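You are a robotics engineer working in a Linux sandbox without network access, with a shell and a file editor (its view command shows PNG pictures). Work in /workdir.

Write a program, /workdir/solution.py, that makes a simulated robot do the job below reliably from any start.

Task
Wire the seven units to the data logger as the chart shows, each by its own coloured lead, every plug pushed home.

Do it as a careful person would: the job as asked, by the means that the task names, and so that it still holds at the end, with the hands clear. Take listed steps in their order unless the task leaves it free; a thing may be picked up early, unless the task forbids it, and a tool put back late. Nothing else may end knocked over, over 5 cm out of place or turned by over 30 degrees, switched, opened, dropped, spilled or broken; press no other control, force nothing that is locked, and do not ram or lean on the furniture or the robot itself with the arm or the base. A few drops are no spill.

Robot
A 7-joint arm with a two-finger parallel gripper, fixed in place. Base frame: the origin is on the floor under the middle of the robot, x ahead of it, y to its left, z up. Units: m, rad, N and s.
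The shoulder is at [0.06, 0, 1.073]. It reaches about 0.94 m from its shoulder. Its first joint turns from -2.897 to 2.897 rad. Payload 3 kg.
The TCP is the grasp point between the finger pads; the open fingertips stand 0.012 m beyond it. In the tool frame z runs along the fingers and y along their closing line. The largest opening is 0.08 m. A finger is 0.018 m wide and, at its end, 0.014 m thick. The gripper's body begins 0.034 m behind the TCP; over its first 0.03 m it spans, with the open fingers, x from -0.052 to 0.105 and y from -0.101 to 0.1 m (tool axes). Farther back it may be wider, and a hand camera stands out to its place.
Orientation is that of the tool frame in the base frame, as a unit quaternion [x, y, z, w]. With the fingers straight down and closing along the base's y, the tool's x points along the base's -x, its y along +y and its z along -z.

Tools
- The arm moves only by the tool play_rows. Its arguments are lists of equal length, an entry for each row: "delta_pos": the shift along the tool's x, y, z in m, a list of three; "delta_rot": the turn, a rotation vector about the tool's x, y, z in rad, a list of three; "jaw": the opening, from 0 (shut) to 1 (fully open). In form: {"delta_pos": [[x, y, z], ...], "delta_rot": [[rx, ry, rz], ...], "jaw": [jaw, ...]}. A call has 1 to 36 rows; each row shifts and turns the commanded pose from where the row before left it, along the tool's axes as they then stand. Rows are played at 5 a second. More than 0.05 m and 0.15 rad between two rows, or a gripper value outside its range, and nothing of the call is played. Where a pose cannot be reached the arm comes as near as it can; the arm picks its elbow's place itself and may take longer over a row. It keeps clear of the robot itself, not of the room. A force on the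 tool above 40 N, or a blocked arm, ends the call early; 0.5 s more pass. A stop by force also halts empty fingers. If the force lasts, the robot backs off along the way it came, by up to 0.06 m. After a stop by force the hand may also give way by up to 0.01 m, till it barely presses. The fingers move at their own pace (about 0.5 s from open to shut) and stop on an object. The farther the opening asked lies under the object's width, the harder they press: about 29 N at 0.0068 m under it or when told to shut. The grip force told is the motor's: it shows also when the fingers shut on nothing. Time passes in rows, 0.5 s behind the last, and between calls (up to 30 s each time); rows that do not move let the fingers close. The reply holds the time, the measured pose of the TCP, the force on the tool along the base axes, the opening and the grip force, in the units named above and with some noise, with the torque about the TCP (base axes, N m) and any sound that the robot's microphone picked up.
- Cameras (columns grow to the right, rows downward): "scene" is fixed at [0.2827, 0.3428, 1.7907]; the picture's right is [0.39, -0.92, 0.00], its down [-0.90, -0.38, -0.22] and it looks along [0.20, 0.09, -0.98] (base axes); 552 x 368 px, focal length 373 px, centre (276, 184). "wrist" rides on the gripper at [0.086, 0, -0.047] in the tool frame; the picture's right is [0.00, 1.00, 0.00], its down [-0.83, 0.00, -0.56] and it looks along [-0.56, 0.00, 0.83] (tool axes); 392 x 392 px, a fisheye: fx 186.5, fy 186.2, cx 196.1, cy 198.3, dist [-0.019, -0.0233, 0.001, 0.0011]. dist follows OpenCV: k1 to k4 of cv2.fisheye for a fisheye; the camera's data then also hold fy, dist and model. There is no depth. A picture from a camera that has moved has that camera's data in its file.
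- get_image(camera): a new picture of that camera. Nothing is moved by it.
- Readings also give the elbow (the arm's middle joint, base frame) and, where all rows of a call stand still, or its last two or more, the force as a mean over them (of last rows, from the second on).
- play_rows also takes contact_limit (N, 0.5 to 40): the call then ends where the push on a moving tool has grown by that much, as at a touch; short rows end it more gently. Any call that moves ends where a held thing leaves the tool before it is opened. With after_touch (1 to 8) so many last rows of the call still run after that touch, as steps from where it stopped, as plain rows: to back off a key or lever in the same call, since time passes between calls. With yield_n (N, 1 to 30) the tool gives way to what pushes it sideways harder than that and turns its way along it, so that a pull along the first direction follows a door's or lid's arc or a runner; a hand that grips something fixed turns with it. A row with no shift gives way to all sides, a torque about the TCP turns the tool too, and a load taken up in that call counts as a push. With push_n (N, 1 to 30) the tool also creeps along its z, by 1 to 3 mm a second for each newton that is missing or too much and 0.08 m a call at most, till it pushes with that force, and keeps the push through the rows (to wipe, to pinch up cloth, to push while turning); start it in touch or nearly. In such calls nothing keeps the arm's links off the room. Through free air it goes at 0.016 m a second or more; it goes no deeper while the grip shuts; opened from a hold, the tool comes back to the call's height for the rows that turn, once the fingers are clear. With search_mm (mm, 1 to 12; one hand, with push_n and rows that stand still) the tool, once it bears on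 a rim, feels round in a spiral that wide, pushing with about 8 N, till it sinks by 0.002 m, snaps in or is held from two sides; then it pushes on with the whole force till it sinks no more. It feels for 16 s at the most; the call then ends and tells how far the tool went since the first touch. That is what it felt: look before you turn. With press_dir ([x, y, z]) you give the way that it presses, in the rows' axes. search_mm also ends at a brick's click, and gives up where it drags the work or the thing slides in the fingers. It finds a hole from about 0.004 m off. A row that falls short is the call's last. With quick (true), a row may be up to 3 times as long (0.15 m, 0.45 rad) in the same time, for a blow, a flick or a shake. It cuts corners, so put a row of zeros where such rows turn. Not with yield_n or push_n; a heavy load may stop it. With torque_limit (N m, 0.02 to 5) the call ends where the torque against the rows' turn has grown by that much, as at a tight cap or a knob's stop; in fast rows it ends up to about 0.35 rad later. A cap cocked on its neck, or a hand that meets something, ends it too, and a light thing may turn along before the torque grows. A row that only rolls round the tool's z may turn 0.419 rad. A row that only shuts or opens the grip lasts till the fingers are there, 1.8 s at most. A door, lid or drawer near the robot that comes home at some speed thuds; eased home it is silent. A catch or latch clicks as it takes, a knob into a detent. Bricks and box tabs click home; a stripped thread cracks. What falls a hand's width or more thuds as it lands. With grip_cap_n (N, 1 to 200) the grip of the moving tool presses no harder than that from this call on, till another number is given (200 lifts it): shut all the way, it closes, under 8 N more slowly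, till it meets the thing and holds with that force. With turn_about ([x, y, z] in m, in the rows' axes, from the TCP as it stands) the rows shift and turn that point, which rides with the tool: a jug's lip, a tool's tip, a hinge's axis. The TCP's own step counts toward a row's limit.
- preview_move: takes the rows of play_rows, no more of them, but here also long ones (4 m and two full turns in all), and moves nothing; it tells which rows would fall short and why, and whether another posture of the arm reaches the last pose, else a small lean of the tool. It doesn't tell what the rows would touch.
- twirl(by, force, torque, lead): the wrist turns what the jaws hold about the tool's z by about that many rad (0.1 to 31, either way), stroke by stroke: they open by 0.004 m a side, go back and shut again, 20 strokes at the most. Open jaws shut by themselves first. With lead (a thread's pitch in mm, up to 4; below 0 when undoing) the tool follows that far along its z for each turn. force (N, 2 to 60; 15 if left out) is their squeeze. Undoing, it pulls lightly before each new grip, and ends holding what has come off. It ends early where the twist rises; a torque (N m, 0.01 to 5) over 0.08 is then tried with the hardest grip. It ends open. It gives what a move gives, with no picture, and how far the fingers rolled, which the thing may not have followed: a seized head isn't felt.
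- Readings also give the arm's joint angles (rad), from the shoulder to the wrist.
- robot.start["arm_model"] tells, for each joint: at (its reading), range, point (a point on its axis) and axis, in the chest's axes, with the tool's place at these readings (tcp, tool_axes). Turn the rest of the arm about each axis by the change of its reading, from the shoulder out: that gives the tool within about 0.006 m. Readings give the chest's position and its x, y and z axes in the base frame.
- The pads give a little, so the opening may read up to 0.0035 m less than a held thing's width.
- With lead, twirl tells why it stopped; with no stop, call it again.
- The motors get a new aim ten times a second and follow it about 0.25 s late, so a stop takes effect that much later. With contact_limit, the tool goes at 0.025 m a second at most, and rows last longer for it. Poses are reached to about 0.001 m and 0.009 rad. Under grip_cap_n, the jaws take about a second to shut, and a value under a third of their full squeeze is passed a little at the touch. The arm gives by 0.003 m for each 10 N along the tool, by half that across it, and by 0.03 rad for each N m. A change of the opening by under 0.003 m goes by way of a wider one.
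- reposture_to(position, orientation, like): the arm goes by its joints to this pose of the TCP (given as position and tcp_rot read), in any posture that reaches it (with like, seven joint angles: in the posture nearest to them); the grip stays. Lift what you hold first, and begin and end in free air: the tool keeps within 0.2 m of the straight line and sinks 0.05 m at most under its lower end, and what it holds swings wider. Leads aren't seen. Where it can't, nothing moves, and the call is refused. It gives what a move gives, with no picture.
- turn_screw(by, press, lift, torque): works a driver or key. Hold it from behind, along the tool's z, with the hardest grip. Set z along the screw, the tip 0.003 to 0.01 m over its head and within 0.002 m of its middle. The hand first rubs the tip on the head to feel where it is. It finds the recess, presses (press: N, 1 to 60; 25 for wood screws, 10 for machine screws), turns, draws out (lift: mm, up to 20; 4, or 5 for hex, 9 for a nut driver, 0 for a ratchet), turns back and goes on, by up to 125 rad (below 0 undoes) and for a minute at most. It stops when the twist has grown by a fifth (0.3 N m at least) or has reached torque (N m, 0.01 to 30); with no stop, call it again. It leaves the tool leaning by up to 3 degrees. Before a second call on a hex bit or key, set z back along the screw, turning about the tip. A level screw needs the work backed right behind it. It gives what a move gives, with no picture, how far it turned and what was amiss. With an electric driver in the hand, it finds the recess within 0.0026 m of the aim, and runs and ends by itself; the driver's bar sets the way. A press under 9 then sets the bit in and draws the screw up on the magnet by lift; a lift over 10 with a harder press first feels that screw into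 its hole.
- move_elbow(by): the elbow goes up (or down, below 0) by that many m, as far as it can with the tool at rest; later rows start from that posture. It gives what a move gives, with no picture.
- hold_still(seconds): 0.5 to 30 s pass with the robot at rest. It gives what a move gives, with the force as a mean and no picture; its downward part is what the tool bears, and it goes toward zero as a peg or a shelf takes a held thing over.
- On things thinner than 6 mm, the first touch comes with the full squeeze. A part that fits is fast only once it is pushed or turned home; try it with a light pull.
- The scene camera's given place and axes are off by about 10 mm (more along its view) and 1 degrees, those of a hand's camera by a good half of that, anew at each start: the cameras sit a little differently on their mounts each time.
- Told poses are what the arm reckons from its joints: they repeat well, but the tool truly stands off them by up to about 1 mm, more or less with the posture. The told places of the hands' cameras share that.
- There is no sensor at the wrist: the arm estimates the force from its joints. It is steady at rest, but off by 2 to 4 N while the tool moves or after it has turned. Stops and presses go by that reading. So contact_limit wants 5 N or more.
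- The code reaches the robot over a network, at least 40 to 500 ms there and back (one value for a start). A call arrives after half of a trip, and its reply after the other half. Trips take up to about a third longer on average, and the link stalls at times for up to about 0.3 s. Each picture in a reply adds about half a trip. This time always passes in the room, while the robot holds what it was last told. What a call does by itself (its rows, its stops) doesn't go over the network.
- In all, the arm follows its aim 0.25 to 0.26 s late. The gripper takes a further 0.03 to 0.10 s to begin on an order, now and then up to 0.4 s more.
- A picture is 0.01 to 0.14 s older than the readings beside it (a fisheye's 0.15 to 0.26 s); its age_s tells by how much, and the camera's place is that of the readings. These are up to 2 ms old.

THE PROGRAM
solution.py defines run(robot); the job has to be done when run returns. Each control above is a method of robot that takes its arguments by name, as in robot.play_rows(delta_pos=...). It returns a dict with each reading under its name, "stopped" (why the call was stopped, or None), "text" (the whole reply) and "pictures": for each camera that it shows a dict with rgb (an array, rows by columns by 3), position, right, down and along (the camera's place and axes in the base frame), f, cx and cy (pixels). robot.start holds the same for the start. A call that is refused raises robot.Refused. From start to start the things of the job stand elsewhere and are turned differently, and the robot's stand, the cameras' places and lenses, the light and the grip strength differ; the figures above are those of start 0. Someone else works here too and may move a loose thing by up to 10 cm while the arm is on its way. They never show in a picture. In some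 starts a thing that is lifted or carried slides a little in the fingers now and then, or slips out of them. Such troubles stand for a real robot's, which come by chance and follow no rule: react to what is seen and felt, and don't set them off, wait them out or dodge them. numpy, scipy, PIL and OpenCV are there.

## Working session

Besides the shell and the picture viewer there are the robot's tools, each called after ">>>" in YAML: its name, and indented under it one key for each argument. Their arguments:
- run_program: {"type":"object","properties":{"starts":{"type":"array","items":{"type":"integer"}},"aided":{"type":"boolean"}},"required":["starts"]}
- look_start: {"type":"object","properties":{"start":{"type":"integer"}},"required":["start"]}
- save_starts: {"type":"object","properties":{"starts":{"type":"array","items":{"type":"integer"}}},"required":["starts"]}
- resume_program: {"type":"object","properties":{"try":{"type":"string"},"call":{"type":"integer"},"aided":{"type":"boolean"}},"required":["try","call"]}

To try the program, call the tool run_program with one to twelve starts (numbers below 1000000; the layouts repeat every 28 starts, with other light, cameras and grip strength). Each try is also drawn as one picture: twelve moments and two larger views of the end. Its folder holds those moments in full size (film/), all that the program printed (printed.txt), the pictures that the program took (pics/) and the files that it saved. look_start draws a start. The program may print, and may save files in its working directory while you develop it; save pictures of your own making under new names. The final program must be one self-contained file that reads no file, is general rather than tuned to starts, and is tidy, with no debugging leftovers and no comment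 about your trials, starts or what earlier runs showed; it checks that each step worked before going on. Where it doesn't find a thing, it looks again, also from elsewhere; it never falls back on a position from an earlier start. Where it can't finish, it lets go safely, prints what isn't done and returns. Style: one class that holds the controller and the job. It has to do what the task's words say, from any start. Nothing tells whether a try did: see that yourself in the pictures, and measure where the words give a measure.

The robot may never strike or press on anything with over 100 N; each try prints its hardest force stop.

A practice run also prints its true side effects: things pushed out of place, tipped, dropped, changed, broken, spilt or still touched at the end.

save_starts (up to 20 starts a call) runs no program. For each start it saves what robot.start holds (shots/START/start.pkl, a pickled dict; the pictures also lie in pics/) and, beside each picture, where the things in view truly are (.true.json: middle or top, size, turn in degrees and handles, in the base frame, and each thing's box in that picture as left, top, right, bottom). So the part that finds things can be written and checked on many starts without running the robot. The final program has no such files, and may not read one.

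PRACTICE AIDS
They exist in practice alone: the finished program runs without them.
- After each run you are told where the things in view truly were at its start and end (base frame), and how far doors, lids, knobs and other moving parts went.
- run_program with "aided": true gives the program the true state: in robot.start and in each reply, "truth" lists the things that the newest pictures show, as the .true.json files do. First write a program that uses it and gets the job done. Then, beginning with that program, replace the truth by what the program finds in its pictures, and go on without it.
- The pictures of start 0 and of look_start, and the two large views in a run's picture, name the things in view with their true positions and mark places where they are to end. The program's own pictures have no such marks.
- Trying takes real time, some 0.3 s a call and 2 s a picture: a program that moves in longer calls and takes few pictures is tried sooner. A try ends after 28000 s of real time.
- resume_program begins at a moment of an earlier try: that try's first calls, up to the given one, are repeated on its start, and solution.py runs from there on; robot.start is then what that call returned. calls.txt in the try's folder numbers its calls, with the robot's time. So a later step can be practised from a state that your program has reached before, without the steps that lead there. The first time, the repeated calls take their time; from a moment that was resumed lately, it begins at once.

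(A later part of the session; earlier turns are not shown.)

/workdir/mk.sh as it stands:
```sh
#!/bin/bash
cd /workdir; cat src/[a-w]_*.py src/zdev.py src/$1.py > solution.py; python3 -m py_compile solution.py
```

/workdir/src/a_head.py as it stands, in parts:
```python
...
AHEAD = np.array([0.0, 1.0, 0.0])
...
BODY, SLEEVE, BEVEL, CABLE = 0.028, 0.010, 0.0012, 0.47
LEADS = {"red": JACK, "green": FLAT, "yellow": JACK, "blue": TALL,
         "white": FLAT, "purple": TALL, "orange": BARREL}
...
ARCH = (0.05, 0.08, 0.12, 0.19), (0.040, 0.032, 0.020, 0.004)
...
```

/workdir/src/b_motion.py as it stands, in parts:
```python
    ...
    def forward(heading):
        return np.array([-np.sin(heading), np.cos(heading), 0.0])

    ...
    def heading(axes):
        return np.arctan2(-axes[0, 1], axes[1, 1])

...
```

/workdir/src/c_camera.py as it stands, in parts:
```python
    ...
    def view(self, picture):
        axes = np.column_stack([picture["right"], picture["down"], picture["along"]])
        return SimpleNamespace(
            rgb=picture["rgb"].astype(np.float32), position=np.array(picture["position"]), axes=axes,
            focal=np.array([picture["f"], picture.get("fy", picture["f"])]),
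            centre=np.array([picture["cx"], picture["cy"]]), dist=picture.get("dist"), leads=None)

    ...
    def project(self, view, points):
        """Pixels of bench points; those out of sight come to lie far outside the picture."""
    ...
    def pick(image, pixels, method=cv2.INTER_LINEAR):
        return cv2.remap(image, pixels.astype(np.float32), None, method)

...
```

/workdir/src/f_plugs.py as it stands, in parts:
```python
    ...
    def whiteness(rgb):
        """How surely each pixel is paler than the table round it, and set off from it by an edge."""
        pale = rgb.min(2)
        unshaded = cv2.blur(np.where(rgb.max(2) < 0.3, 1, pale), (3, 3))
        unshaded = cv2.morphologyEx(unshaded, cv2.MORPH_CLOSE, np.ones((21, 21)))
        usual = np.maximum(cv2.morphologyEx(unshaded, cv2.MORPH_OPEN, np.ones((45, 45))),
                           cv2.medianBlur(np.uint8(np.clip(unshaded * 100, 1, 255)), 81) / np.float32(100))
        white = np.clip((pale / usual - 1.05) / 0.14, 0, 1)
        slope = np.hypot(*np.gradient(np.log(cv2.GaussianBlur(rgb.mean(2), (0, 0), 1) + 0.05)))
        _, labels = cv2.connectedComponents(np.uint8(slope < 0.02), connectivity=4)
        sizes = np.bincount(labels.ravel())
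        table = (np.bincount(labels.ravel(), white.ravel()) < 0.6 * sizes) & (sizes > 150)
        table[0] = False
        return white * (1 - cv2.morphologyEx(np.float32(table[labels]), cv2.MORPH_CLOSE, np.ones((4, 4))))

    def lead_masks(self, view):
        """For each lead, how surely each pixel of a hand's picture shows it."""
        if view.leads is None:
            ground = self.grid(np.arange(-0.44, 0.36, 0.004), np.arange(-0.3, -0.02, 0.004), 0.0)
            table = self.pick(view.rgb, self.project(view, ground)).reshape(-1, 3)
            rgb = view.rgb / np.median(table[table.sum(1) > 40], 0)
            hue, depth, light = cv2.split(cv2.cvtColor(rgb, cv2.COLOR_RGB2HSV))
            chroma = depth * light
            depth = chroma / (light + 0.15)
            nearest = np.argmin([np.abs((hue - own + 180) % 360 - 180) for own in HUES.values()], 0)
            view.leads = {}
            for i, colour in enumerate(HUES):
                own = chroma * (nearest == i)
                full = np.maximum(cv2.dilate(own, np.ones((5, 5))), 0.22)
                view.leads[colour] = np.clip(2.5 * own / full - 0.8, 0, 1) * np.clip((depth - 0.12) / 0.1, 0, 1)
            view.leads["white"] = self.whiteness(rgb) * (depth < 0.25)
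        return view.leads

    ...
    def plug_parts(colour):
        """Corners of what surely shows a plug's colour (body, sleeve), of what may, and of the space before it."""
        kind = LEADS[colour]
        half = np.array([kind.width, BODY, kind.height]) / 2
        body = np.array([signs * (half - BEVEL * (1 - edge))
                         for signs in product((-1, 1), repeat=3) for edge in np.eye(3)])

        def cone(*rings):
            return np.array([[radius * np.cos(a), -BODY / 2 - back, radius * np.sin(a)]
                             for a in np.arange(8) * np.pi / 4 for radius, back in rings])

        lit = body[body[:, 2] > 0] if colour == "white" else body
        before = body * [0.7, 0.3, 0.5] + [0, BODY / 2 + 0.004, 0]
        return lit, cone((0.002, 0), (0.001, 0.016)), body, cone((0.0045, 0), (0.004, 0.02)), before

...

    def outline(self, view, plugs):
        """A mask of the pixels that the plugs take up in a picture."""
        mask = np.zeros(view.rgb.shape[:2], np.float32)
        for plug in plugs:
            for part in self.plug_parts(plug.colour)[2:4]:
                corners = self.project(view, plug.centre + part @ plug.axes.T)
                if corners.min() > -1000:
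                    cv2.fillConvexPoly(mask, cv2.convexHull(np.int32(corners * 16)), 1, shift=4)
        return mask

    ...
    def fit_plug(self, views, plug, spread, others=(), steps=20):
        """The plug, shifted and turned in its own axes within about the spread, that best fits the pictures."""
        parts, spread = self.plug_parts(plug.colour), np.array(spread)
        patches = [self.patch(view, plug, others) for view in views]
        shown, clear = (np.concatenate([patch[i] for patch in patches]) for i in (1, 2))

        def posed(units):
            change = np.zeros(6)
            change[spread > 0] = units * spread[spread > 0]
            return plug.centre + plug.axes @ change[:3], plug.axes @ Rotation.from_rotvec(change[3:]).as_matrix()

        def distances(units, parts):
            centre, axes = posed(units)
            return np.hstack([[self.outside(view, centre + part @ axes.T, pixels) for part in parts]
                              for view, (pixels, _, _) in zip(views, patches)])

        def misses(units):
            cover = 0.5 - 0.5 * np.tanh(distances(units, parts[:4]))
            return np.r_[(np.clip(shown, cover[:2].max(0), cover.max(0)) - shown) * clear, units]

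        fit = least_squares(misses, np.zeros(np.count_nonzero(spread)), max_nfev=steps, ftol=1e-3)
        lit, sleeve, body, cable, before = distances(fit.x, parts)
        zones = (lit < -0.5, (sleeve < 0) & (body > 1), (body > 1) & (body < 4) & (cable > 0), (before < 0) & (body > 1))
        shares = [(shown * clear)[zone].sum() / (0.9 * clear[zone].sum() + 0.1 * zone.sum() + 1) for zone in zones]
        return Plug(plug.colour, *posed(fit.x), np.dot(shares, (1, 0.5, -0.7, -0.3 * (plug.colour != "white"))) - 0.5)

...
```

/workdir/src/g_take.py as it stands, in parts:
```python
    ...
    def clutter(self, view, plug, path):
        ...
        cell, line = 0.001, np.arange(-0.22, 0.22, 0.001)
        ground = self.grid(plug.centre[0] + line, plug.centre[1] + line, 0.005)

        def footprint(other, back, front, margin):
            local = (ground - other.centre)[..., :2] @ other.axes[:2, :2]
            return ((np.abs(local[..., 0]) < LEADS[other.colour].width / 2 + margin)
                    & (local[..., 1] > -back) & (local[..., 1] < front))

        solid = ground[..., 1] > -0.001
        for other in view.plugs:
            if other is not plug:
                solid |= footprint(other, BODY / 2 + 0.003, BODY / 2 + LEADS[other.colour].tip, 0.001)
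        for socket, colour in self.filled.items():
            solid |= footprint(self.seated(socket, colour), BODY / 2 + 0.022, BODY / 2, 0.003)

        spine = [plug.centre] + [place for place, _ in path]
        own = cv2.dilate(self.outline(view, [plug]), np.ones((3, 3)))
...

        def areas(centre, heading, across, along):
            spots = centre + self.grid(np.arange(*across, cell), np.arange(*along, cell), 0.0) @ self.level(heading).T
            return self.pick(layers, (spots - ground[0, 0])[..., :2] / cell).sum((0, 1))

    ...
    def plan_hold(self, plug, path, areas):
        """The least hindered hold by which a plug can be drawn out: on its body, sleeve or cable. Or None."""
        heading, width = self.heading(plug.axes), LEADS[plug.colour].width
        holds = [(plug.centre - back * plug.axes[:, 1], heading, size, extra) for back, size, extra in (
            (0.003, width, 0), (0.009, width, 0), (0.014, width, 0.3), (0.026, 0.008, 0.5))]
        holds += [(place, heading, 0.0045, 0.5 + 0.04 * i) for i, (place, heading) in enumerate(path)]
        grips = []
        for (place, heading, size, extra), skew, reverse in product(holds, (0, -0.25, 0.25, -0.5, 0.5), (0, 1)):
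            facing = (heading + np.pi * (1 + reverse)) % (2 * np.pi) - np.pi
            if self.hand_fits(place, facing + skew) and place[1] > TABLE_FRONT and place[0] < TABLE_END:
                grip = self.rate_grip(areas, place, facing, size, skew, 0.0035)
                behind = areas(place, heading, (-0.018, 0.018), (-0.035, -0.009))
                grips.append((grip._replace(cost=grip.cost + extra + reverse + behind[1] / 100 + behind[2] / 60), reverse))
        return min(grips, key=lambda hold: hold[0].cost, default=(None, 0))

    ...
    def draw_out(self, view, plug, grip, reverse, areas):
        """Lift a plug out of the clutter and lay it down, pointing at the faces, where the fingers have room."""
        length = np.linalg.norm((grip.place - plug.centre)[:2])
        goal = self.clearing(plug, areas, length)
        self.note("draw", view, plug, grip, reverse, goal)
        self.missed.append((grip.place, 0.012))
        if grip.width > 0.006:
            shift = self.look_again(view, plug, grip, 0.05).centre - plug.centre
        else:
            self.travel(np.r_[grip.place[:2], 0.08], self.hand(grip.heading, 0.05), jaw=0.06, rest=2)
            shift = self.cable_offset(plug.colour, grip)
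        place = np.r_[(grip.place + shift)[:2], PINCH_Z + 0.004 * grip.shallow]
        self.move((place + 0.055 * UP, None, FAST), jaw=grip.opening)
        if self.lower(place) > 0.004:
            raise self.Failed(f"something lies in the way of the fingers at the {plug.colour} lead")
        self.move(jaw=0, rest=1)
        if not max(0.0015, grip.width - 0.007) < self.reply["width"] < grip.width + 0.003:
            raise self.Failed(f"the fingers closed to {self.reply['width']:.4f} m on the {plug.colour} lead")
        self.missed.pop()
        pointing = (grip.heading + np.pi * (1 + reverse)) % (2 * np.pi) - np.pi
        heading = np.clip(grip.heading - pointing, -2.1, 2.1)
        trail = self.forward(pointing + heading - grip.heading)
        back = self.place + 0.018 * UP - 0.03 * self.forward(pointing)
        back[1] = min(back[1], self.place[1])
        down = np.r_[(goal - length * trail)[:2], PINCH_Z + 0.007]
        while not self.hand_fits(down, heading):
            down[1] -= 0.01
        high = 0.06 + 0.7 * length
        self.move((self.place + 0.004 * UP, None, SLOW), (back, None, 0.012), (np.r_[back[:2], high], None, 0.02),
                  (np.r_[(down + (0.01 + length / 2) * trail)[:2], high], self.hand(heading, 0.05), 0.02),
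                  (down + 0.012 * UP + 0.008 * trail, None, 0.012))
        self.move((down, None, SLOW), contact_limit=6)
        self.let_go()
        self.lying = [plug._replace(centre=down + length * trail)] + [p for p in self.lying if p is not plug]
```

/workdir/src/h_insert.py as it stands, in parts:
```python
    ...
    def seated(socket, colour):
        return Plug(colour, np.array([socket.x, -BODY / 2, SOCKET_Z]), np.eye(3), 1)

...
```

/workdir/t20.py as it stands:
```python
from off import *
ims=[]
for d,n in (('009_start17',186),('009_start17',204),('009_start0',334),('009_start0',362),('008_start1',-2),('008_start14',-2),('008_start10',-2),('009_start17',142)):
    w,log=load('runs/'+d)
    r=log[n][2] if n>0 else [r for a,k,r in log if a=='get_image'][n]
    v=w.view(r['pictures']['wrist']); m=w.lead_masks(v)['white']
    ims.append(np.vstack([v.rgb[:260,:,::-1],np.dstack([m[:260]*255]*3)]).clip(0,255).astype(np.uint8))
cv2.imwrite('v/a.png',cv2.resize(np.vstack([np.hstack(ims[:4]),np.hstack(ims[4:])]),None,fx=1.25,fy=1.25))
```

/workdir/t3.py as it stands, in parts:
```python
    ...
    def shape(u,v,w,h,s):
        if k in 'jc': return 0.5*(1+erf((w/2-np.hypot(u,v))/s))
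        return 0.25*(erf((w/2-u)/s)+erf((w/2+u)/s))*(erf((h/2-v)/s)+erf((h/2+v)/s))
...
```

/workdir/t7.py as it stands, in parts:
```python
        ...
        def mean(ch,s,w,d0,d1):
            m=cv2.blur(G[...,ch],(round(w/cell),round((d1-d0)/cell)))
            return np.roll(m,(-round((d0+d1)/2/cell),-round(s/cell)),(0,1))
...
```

View /workdir/v/a.png

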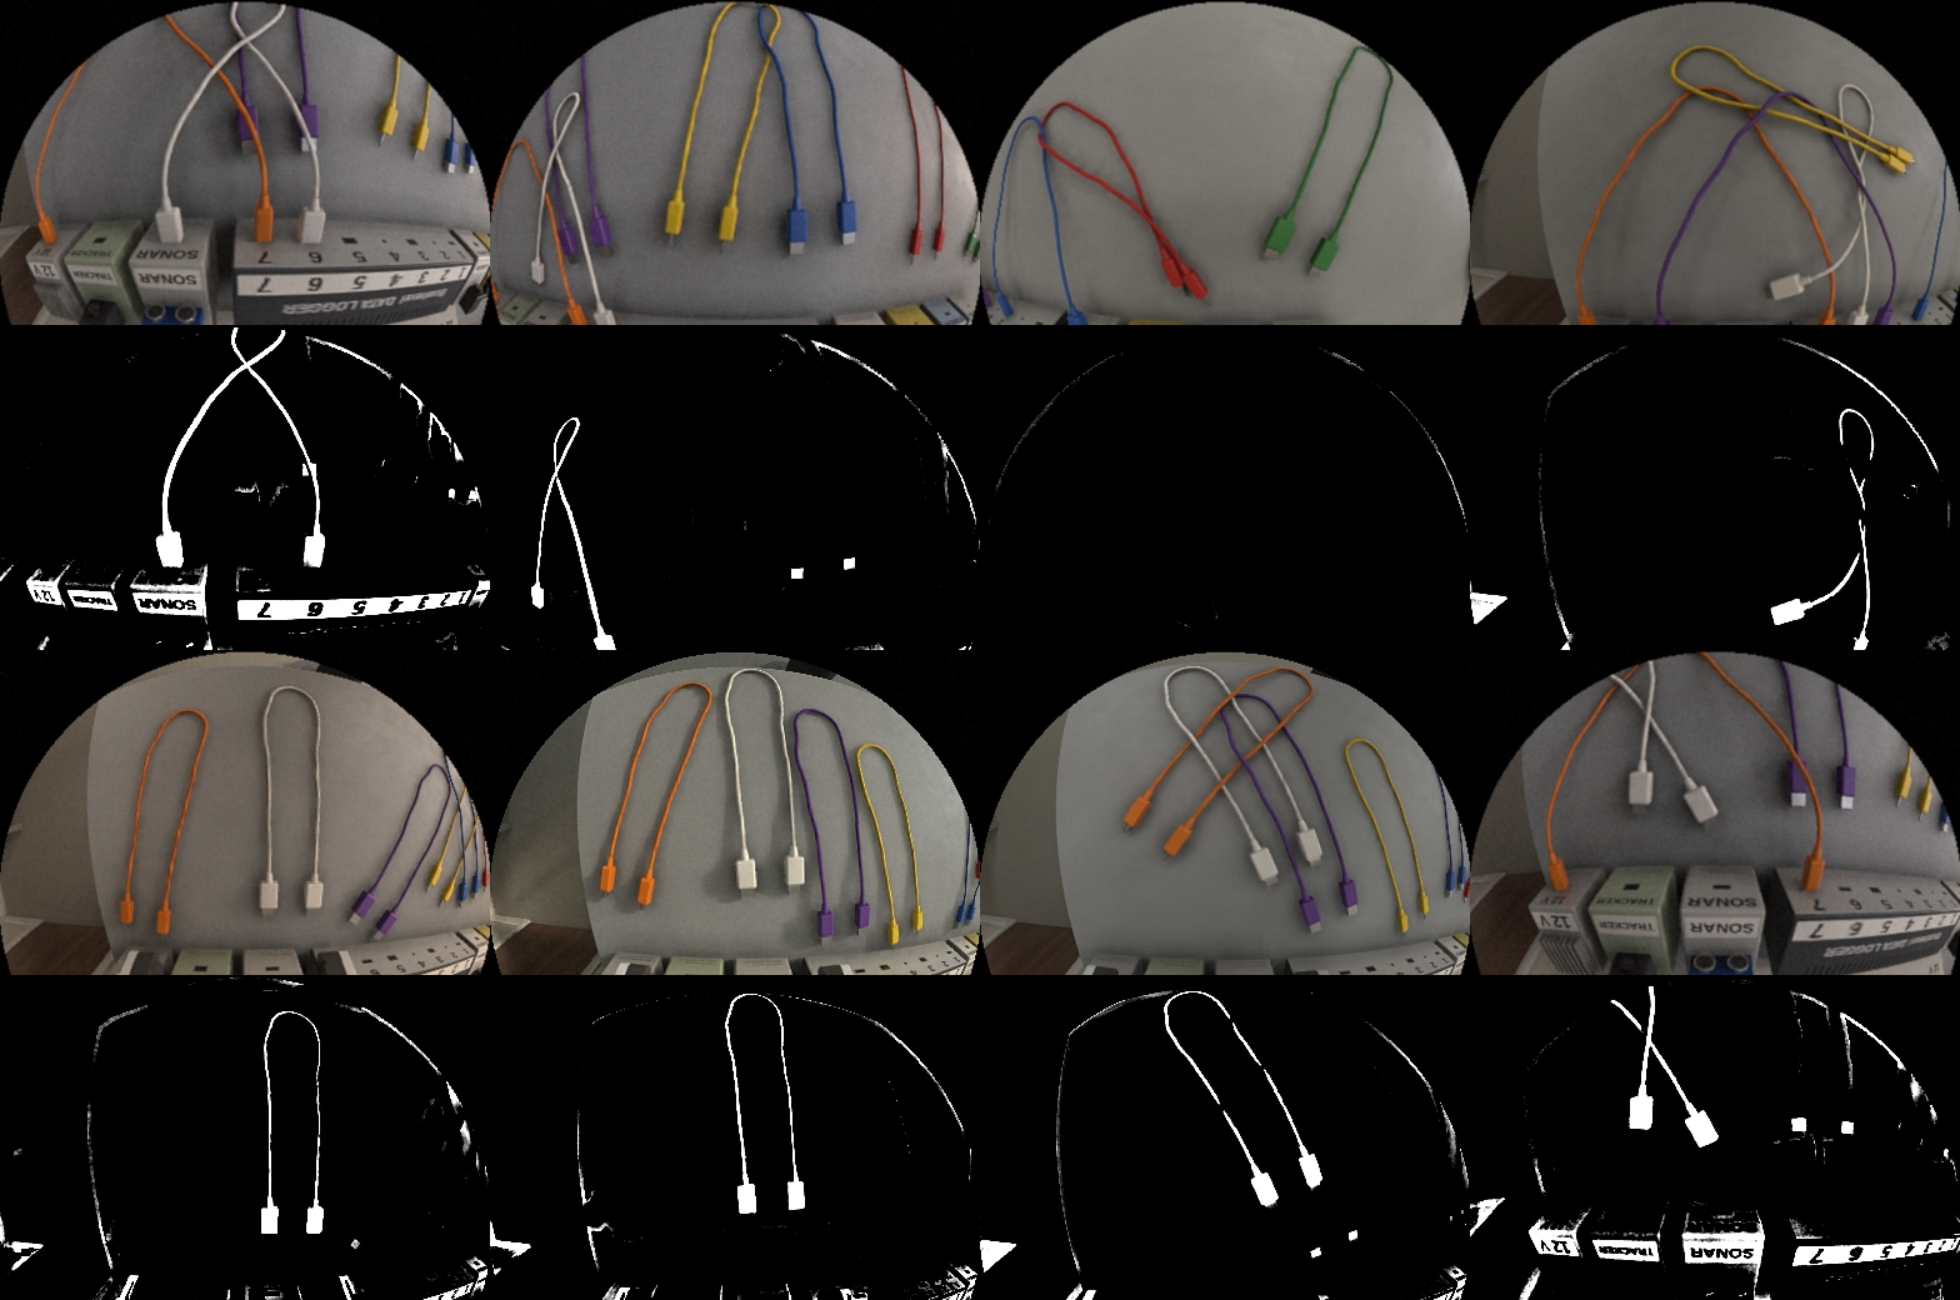

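```bash
cd /workdir && python - <<'E'
s=open('src/f_plugs.py').read()
a=s.index("        white = np.clip((pale / usual - 1.05)"); b=s.index("    def lead_masks")
s=s[:a]+'''        slope = np.hypot(*np.gradient(np.log(cv2.GaussianBlur(rgb.mean(2), (0, 0), 1) + 0.05)))
        _, areas = cv2.connectedComponents(np.uint8(slope < 0.02), connectivity=4)
        sizes = np.bincount(areas.ravel())
        table = (np.bincount(areas.ravel(), np.ravel(pale > 1.12 * usual)) < 0.6 * sizes) & (sizes > 150)
        beside = cv2.dilate(cv2.blur(pale, (3, 3)) * (table[areas] & (areas > 0)), np.ones((9, 9)))
        return np.clip((pale / np.maximum(usual, beside) - 1.05) / 0.14, 0, 1)

'''+s[b:]
s=s.replace('''    def outline(self, view, plugs):
        """A mask of the pixels that the plugs take up in a picture."""
        mask = np.zeros(view.rgb.shape[:2], np.float32)
        for plug in plugs:
            for part in self.plug_parts(plug.colour)[2:4]:
''','''    def outline(self, view, plugs, parts=slice(2, 4)):
        """A mask of the pixels that the plugs take up in a picture."""
        mask = np.zeros(view.rgb.shape[:2], np.float32)
        for plug in plugs:
            for part in self.plug_parts(plug.colour)[parts]:
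''')
s=s.replace('''        before = body * [0.7, 0.3, 0.5] + [0, BODY / 2 + 0.004, 0]
''','''        tip = np.array(list(product((-0.5, 0.5), (0, 1), (-0.5, 0.5)))) * [kind.mouth[0], kind.tip, kind.mouth[1]]
''').replace("cone((0.0045, 0), (0.004, 0.02)), before","cone((0.0045, 0), (0.004, 0.02)), tip + BODY / 2 * AHEAD")
s=s.replace("of what may, and of the space before it.","of what may, and of its tip.")
s=s.replace("lit, sleeve, body, cable, before = ","lit, sleeve, body, cable, tip = ").replace("(before < 0) & (body > 1))","(tip < 1) & (body > 1))")
open('src/f_plugs.py','w').write(s)

s=open('src/g_take.py').read()
a=s.index("        solid = ground[..., 1] > -0.001"); b=s.index("        def areas(")
s=s[:a]+'''        solid, lifted = ground[..., 1] > -0.001, np.zeros(ground.shape[:2], bool)
        for other in view.plugs:
            if other is not plug:
                solid |= footprint(other, BODY / 2 + 0.003, BODY / 2 + LEADS[other.colour].tip, 0.001)
                lifted |= footprint(other, BODY / 2 + 0.03, 0, 0.002)
        for socket, colour in self.filled.items():
            solid |= footprint(self.seated(socket, colour), BODY / 2 + 0.022, BODY / 2, 0.003)

        own = self.outline(view, [plug])
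        spine = self.project(view, [plug.centre] + [place for place, _ in path])
        cv2.polylines(own, [np.int32(spine[spine[:, 0] > -1000] * 16)], False, 1, 4, shift=4)
        masks = dict(self.lead_masks(view))
        masks[plug.colour] = cv2.morphologyEx(masks[plug.colour] * (1 - own), cv2.MORPH_OPEN, np.ones((2, 2)))
        masks["white"] = masks["white"] * (1 - cv2.dilate(self.outline(view, [plug], slice(4, 5)), np.ones((3, 3))))
        flat, raised = np.zeros(solid.shape, bool), 0.3 * (self.project(view, ground)[..., 0] < 0)
        for colour, mask in masks.items():
            away = np.min([np.hypot(ground[..., 0] - socket.x, ground[..., 1]) for socket in self.chart[colour]
                           if socket in self.filled] + [np.ones(solid.shape)], 0)
            height = np.interp(away, *ARCH)
            lead = np.uint8(self.pick(mask, self.project(view, np.dstack([ground[..., :2], height]))) > 0.5)
            flat |= (lead > 0) & (height < 0.012)
            solid |= cv2.morphologyEx(lead, cv2.MORPH_OPEN, cv2.getStructuringElement(cv2.MORPH_ELLIPSE, (11, 11))) > 0
            raised = np.maximum(raised, cv2.dilate(lead * (height >= 0.012) * height / 0.03, np.ones((4, 4))))
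        astride = flat & footprint(plug, BODY / 2 + SLEEVE, BODY / 2 + LEADS[plug.colour].tip, -0.003)
        astride = cv2.dilate(cv2.erode(np.uint8(astride), np.ones((2, 2))), np.ones((31, 31)))
        layers = np.dstack([flat, np.maximum(raised, flat * np.maximum(0.7 * astride, 0.4 * lifted)), solid])
        layers = layers.astype(np.float32)

'''+s[b:]
s=s.replace('''        heading, width = self.heading(plug.axes), LEADS[plug.colour].width
        holds = [(plug.centre - back * plug.axes[:, 1], heading, size, extra) for back, size, extra in (
            (0.003, width, 0), (0.009, width, 0), (0.014, width, 0.3), (0.026, 0.008, 0.5))]
''','''        heading, kind = self.heading(plug.axes), LEADS[plug.colour]
        holds = [(plug.centre - back * plug.axes[:, 1], heading, size, extra) for back, size, extra in (
            (0.003, kind.width, 0), (0.009, kind.width, 0), (0.014, kind.width, 0.3), (0.026, 0.008, 0.5),
            (-0.013, kind.width, 1.5), (-0.025, kind.mouth[0] - 0.001, 2))]
''')
s=s.replace("to draw it out: on its body, sleeve or cable","x").replace("on its body, sleeve or cable. Or None.","on its tip, body, sleeve or cable.")
s=s.replace('''        length = np.linalg.norm((grip.place - plug.centre)[:2])
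        goal =''','''        length = np.linalg.norm((grip.place - plug.centre)[:2])
        if length < 0.03:
            length = (plug.centre - grip.place) @ plug.axes[:, 1]
        goal =''')
s=s.replace("        if grip.width > 0.006:\n            shift","        if length < 0.027:\n            shift")
s=s.replace("- 0.03 * self.forward(pointing)","- 0.03 * (length > 0) * self.forward(pointing)")
s=s.replace("high = 0.06 + 0.7 * length","high = 0.06 + 0.7 * abs(length)")
open('src/g_take.py','w').write(s)
E
./mk.sh x2; python t20.py; cp v/a.png v/b.png; python t19.py 009_start0:334:red 009_start0:337:yellow 009_start17:186:purple 009_start17:131:white
```

```text
(no output)
```

View /workdir/v/a.png

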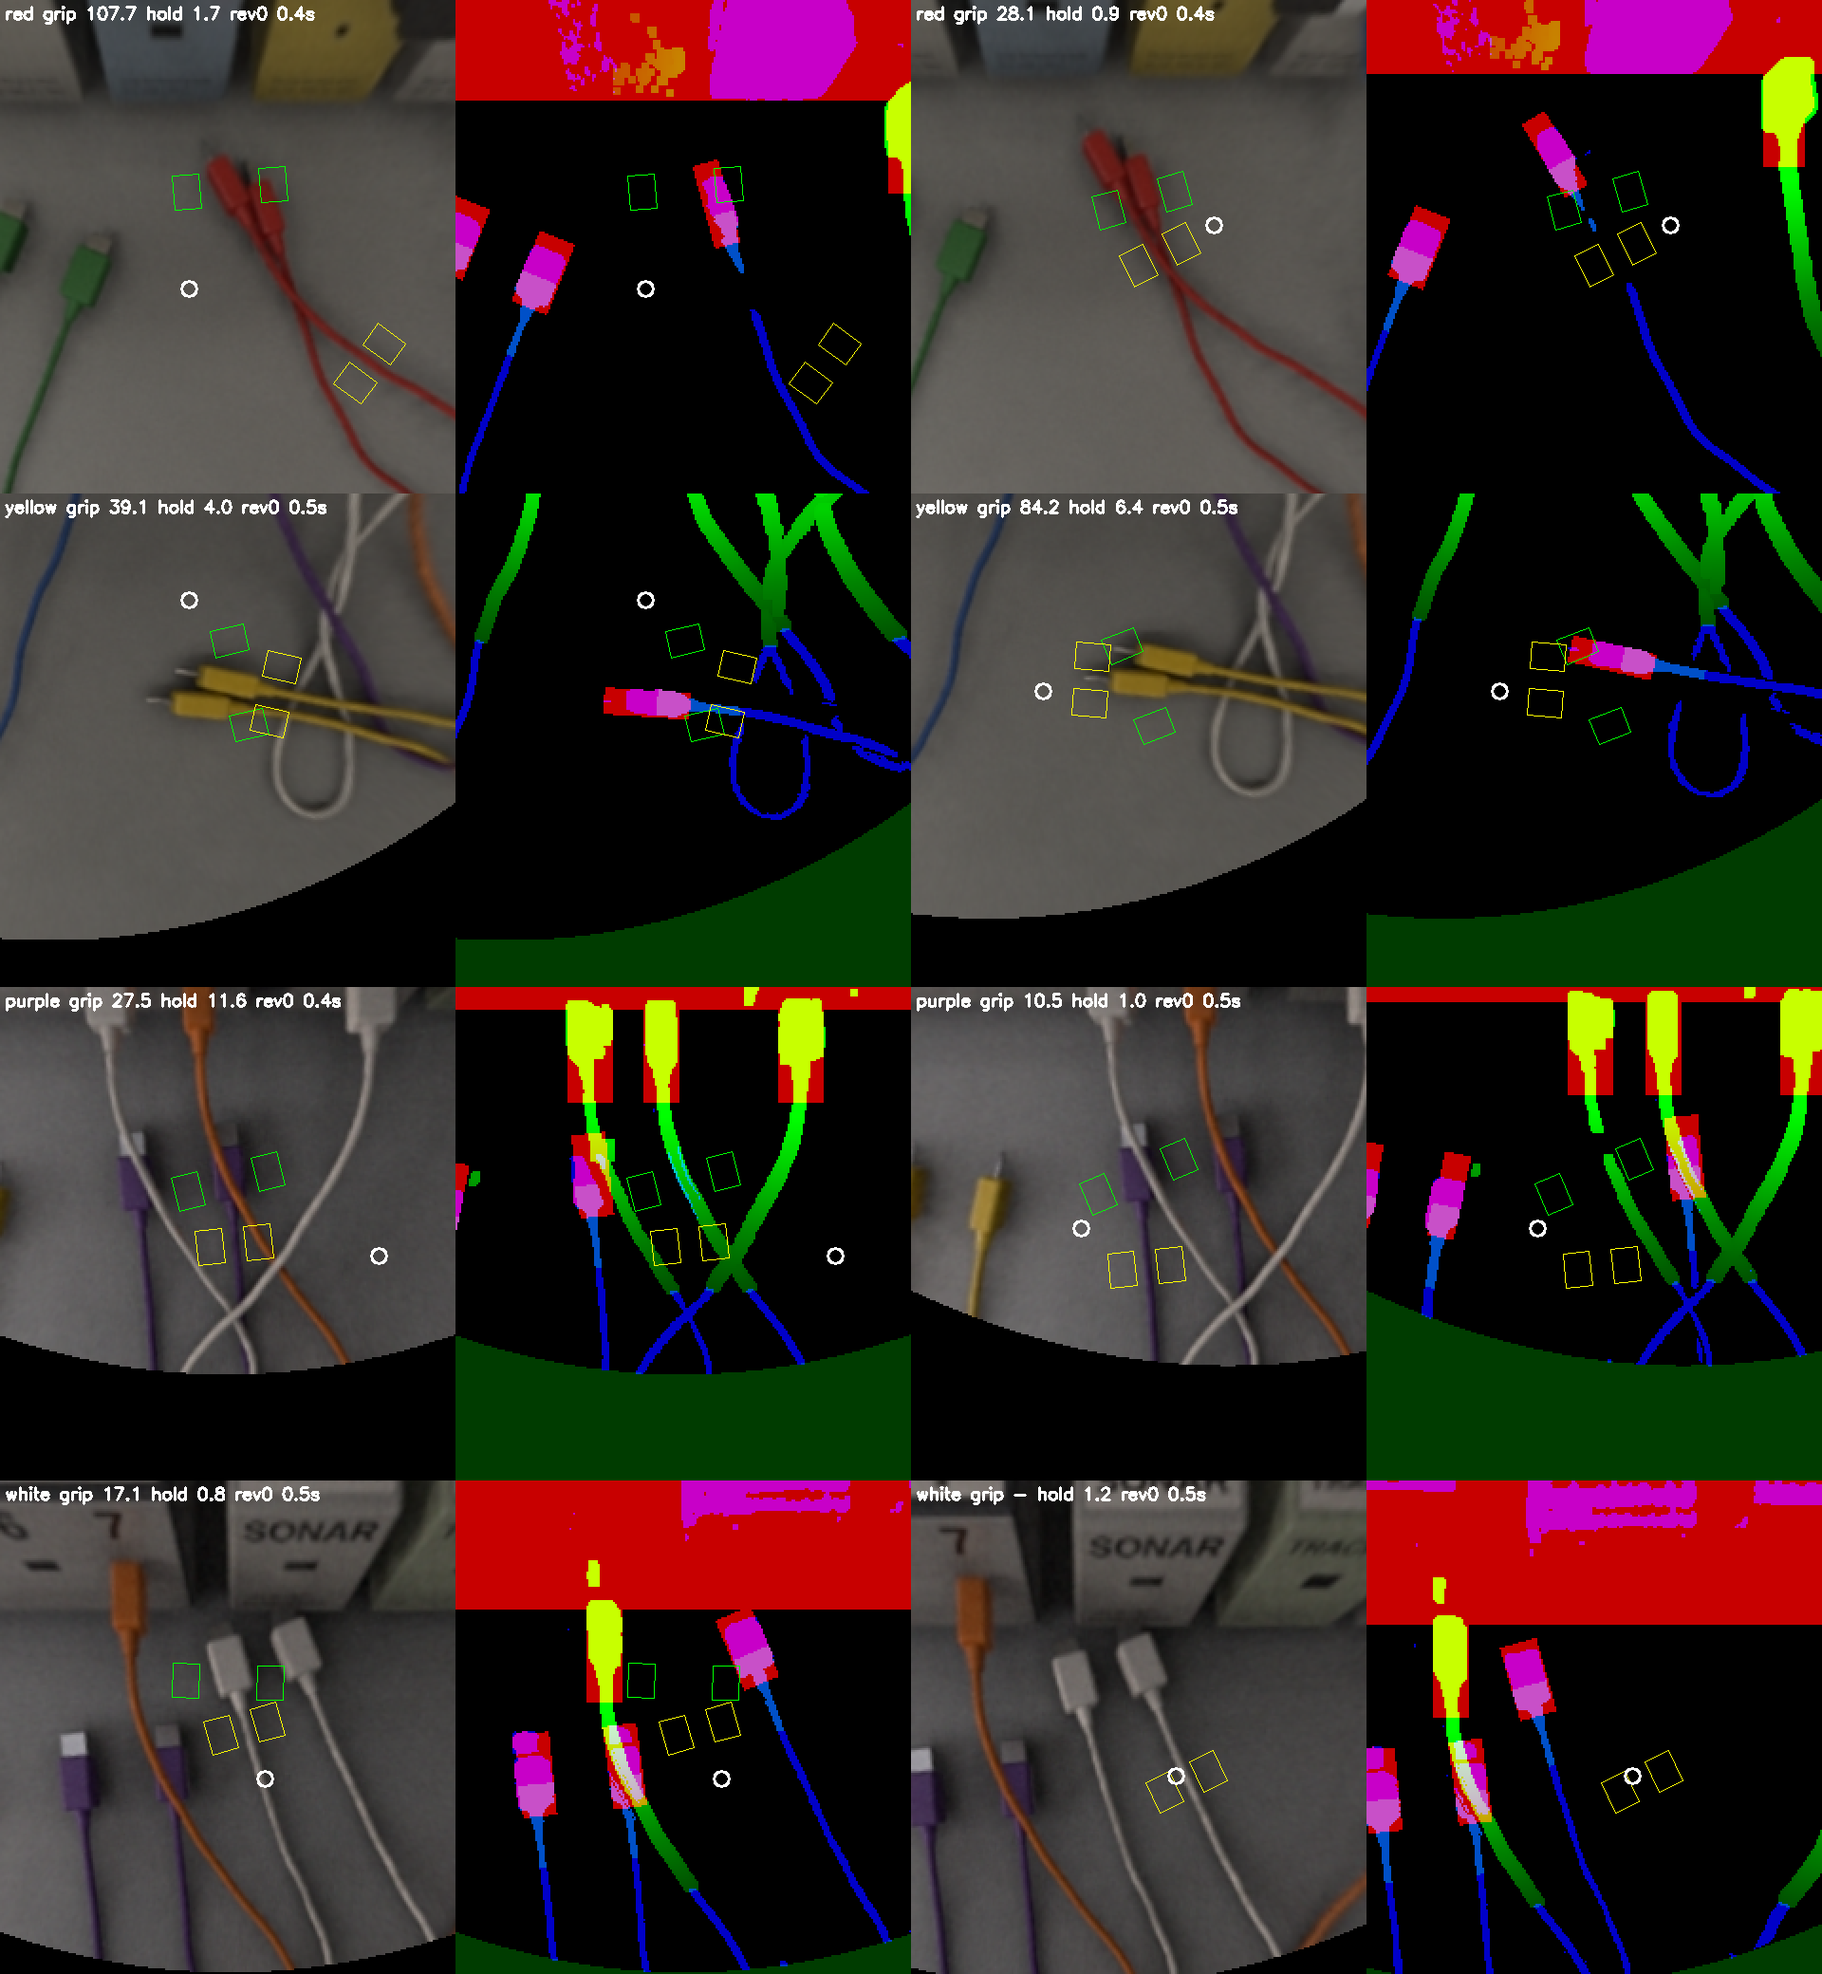

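```bash
cd /workdir && ls && wc -l src/*.py && cat mk.sh && cat src/a_head.py src/b_motion.py src/c_camera.py
```

```text
__pycache__
cal0.pkl
geo.py
lib0.py
lib1.py
mk.sh
mont.py
off.py
pics
runs
seq.py
shots
solution.py
src
src_old
start0
t1.py
t10.py
t11.py
t12.py
t13.py
t14.py
t15.py
t16.py
t17.py
t18.py
t19.py
t2.py
t20.py
t3.py
t4.py
t5.py
t6.py
t7.py
t8.py
t9.py
tr.py
v
   65 src/a_head.py
   89 src/b_motion.py
   41 src/c_camera.py
  140 src/d_locate.py
  216 src/f_plugs.py
  204 src/g_take.py
   95 src/h_insert.py
   96 src/j_job.py
   14 src/x1.py
    9 src/x2.py
   25 src/x3.py
   47 src/zdev.py
 1041 total
#!/bin/bash
cd /workdir; cat src/[a-w]_*.py src/zdev.py src/$1.py > solution.py; python3 -m py_compile solution.py
"""Wire seven units to a data logger, each by its own coloured lead.

Places are given in the bench frame: x runs along the row of devices, y into their front
faces and z up from the table, with the origin under the logger's middle port.
"""
from collections import namedtuple
from itertools import combinations, permutations, product
from types import SimpleNamespace

import cv2
import numpy as np
from scipy.optimize import least_squares, linear_sum_assignment
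from scipy.spatial.transform import Rotation

UP = np.array([0.0, 0.0, 1.0])
AHEAD = np.array([0.0, 1.0, 0.0])

# The equipment. A kind of plug: its body, the length of its metal tip and its socket's mouth.
Kind = namedtuple("Kind", "width height tip mouth round")
JACK = Kind(0.012, 0.012, 0.014, (0.0044, 0.0044), True)
BARREL = Kind(0.013, 0.013, 0.011, (0.0064, 0.0064), True)
FLAT = Kind(0.018, 0.012, 0.009, (0.0133, 0.0057), False)
TALL = Kind(0.016, 0.014, 0.013, (0.0132, 0.0091), False)
BODY, SLEEVE, BEVEL, CABLE = 0.028, 0.010, 0.0012, 0.47
LEADS = {"red": JACK, "green": FLAT, "yellow": JACK, "blue": TALL,
         "white": FLAT, "purple": TALL, "orange": BARREL}
HUES = {"red": 2, "orange": 23, "yellow": 46, "green": 123, "blue": 220, "purple": 270}
Plug = namedtuple("Plug", "colour centre axes match")
Socket = namedtuple("Socket", "name x kind")
UNITS = [Socket("BEACON", -0.4125, JACK), Socket("FORCE", -0.3375, FLAT),
         Socket("BUMPER", -0.2625, JACK), Socket("CAMERA", -0.1875, TALL),
         Socket("SONAR", 0.1875, FLAT), Socket("TRACKER", 0.2625, TALL),
         Socket("12 V", 0.3375, BARREL)]
PORTS = [Socket(f"port {i + 1}", 0.038 * (i - 3), kind)
         for i, kind in enumerate((FLAT, JACK, TALL, JACK, TALL, FLAT, BARREL))]
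SOCKET_Z, HOUSING_Z, ROW_ENDS = 0.040, 0.076, (-0.444, 0.369)
USUAL_TABLE_Z, TABLE_FRONT, TABLE_END = 0.74, -0.31, 0.37

CAMERA, FINGER = np.array([0.086, 0, -0.047]), 0.015
TILT = 0.24
FAST, SLOW = 0.045, 0.004
PINCH_Z, GRIP_Z, CARRY_Z = 0.0135, 0.016, 0.075
HOVER_Y = -0.125
STATIONS = [(-0.33, -0.15), (-0.05, -0.15), (0.22, -0.15)]
CORNERS = [(-0.19, -0.1), (0.09, -0.1), (0.3, -0.24), (0.05, -0.27), (-0.22, -0.27), (-0.48, -0.2)]
FLAT_ON_TABLE = [0.01, 0.01, 0, 0, 0, 0.8]
# The height of a plugged-in cable, by the distance from its socket.
ARCH = (0.05, 0.08, 0.12, 0.19), (0.040, 0.032, 0.020, 0.004)
Grip = namedtuple("Grip", "cost place heading width opening shallow")


class Wiring:
    class Failed(Exception):
        """A step that did not work."""

    def __init__(self, robot):
        self.robot = robot
        self.reply = robot.start
        self.origin, self.axes = np.array([0.0, 0.0, USUAL_TABLE_Z]), np.eye(3)
        self.mount = np.zeros(6)
        self.jaw = 1.0
        self.aim = self.measured()
        self.chart = {colour: (unit, PORTS[port - 1]) for colour, unit, port in zip(LEADS, UNITS, (2, 1, 4, 3, 6, 5, 7))}
        self.filled, self.lying, self.missed, self.sounds = {}, [], [], []

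    # ---------------------------------------------------------------- moving

    @staticmethod
    def forward(heading):
        return np.array([-np.sin(heading), np.cos(heading), 0.0])

    @staticmethod
    def level(heading):
        return Rotation.from_rotvec(heading * UP).as_matrix()

    @staticmethod
    def heading(axes):
        return np.arctan2(-axes[0, 1], axes[1, 1])

    @staticmethod
    def hand(heading=0.0, tilt=TILT):
        """The tool's axes: fingers down and leaning ahead by tilt, the camera behind them."""
        turn = Rotation.from_euler("xz", [tilt, heading]).as_matrix()
        return turn @ np.array([[0.0, -1.0, 0.0], [-1.0, 0.0, 0.0], [0.0, 0.0, -1.0]])

    def measured(self):
        return np.array(self.reply["position"]), Rotation.from_quat(self.reply["tcp_rot"]).as_matrix()

    def measured_place(self):
        return self.on_bench(self.measured())[0]

    def on_bench(self, pose):
        return (pose[0] - self.origin) @ self.axes, self.axes.T @ pose[1]

    @property
    def place(self):
        return self.on_bench(self.aim)[0]

    @property
    def turn(self):
        return self.on_bench(self.aim)[1]

    def rows(self, legs):
        """Rows through the legs (place, axes or None, step), and the pose where they end."""
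        place, turn = self.on_bench(self.aim)
        shifts, turns = [], []
        for goal, axes, step in legs:
            way = np.asarray(goal, float) - place
            spin = np.zeros(3) if axes is None else Rotation.from_matrix(turn.T @ axes).as_rotvec()
            count = int(np.ceil(max(1, np.linalg.norm(way) / step, np.linalg.norm(spin) / 0.14)))
            for _ in range(count):
                shifts.append((way @ turn / count).tolist())
                turns.append((spin / count).tolist())
                turn = turn @ Rotation.from_rotvec(spin / count).as_matrix()
            place = place + way
        return shifts, turns, (self.origin + self.axes @ place, self.axes @ turn)

    def move(self, *legs, jaw=None, rest=0, **options):
        """Play the legs, then rest rows. Tells whether nothing stopped the arm."""
        if jaw is not None:
            self.jaw = float(np.clip(jaw / 0.08, 0, 1))
        shifts, turns, end = self.rows(legs)
        shifts, turns = shifts + [[0, 0, 0]] * rest, turns + [[0, 0, 0]] * rest
        for i in range(0, len(shifts), 36):
            part = slice(i, i + 36)
            self.reply = self.robot.play_rows(delta_pos=shifts[part], delta_rot=turns[part],
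                                              jaw=[self.jaw] * len(shifts[part]), **options)
            self.sounds += [word for line in self.reply["text"].splitlines() if line.startswith("heard")
                            for word in ("snap", "pop") if word in line]
            if self.reply["stopped"]:
                self.aim = self.measured()
                return False
        self.aim = end
        place, turn = self.measured()
        free = np.linalg.norm(self.reply["wrist_force"]) < 5
        astray = np.linalg.norm(place - end[0]) > 0.0015 or np.abs(turn - end[1]).max() > 0.015
        if free and astray:
            self.aim = place, turn
        return True

    def reaches(self, goal, axes):
        shifts, turns, _ = self.rows([(goal, axes, 0.1)])
        reply = self.robot.preview_move(delta_pos=shifts, delta_rot=turns, jaw=[self.jaw] * len(shifts))
        return "fall short" not in reply["text"]

    def travel(self, goal, axes, clear=0.11, **options):
        """Go to a pose by way of a height that clears the leads."""
        here, goal = self.place, np.asarray(goal, float)
        legs = [(np.r_[here[:2], clear], None, FAST)] if here[2] < clear - 0.005 else []
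        if goal[2] < clear - 0.005:
            legs.append((np.r_[goal[:2], clear], axes, FAST))
        if not self.move(*legs, (goal, axes, FAST), **options):
            raise self.Failed("the arm was stopped on its way")

    # ---------------------------------------------------------------- pictures

    def look(self, camera="wrist"):
        return self.view(self.robot.get_image(camera=camera)["pictures"][camera])

    def view(self, picture):
        axes = np.column_stack([picture["right"], picture["down"], picture["along"]])
        return SimpleNamespace(
            rgb=picture["rgb"].astype(np.float32), position=np.array(picture["position"]), axes=axes,
            focal=np.array([picture["f"], picture.get("fy", picture["f"])]),
            centre=np.array([picture["cx"], picture["cy"]]), dist=picture.get("dist"), leads=None)

    def eye(self, view):
        """The camera's place and axes on the bench, with its mount put right."""
        mount = np.zeros(6) if view.dist is None else self.mount
        return self.on_bench((view.position + view.axes @ mount[:3],
                              view.axes @ Rotation.from_rotvec(mount[3:]).as_matrix()))

    def project(self, view, points):
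        """Pixels of bench points; those out of sight come to lie far outside the picture."""
        place, axes = self.eye(view)
        local = (np.asarray(points, float) - place) @ axes
        if view.dist is None:
            scale, seen = 1 / np.maximum(local[..., 2], 1e-3), local[..., 2] > 0.05
        else:
            off = np.maximum(np.hypot(local[..., 0], local[..., 1]), 1e-9)
            angle = np.arctan2(off, local[..., 2])
            scale = angle * np.polyval([*view.dist[::-1], 1], angle ** 2) / off
            seen = angle < 1.06
        pixels = view.centre + view.focal * local[..., :2] * scale[..., None]
        return np.where(seen[..., None], pixels, -1000.0)

    @staticmethod
    def pick(image, pixels, method=cv2.INTER_LINEAR):
        return cv2.remap(image, pixels.astype(np.float32), None, method)

    @staticmethod
    def grid(xs, ys, zs):
        """Bench points on a lattice, without the axes that hold a single value."""
        return np.squeeze(np.stack(np.meshgrid(xs, ys, zs, indexing="ij"), -1).transpose(2, 1, 0, 3))
```

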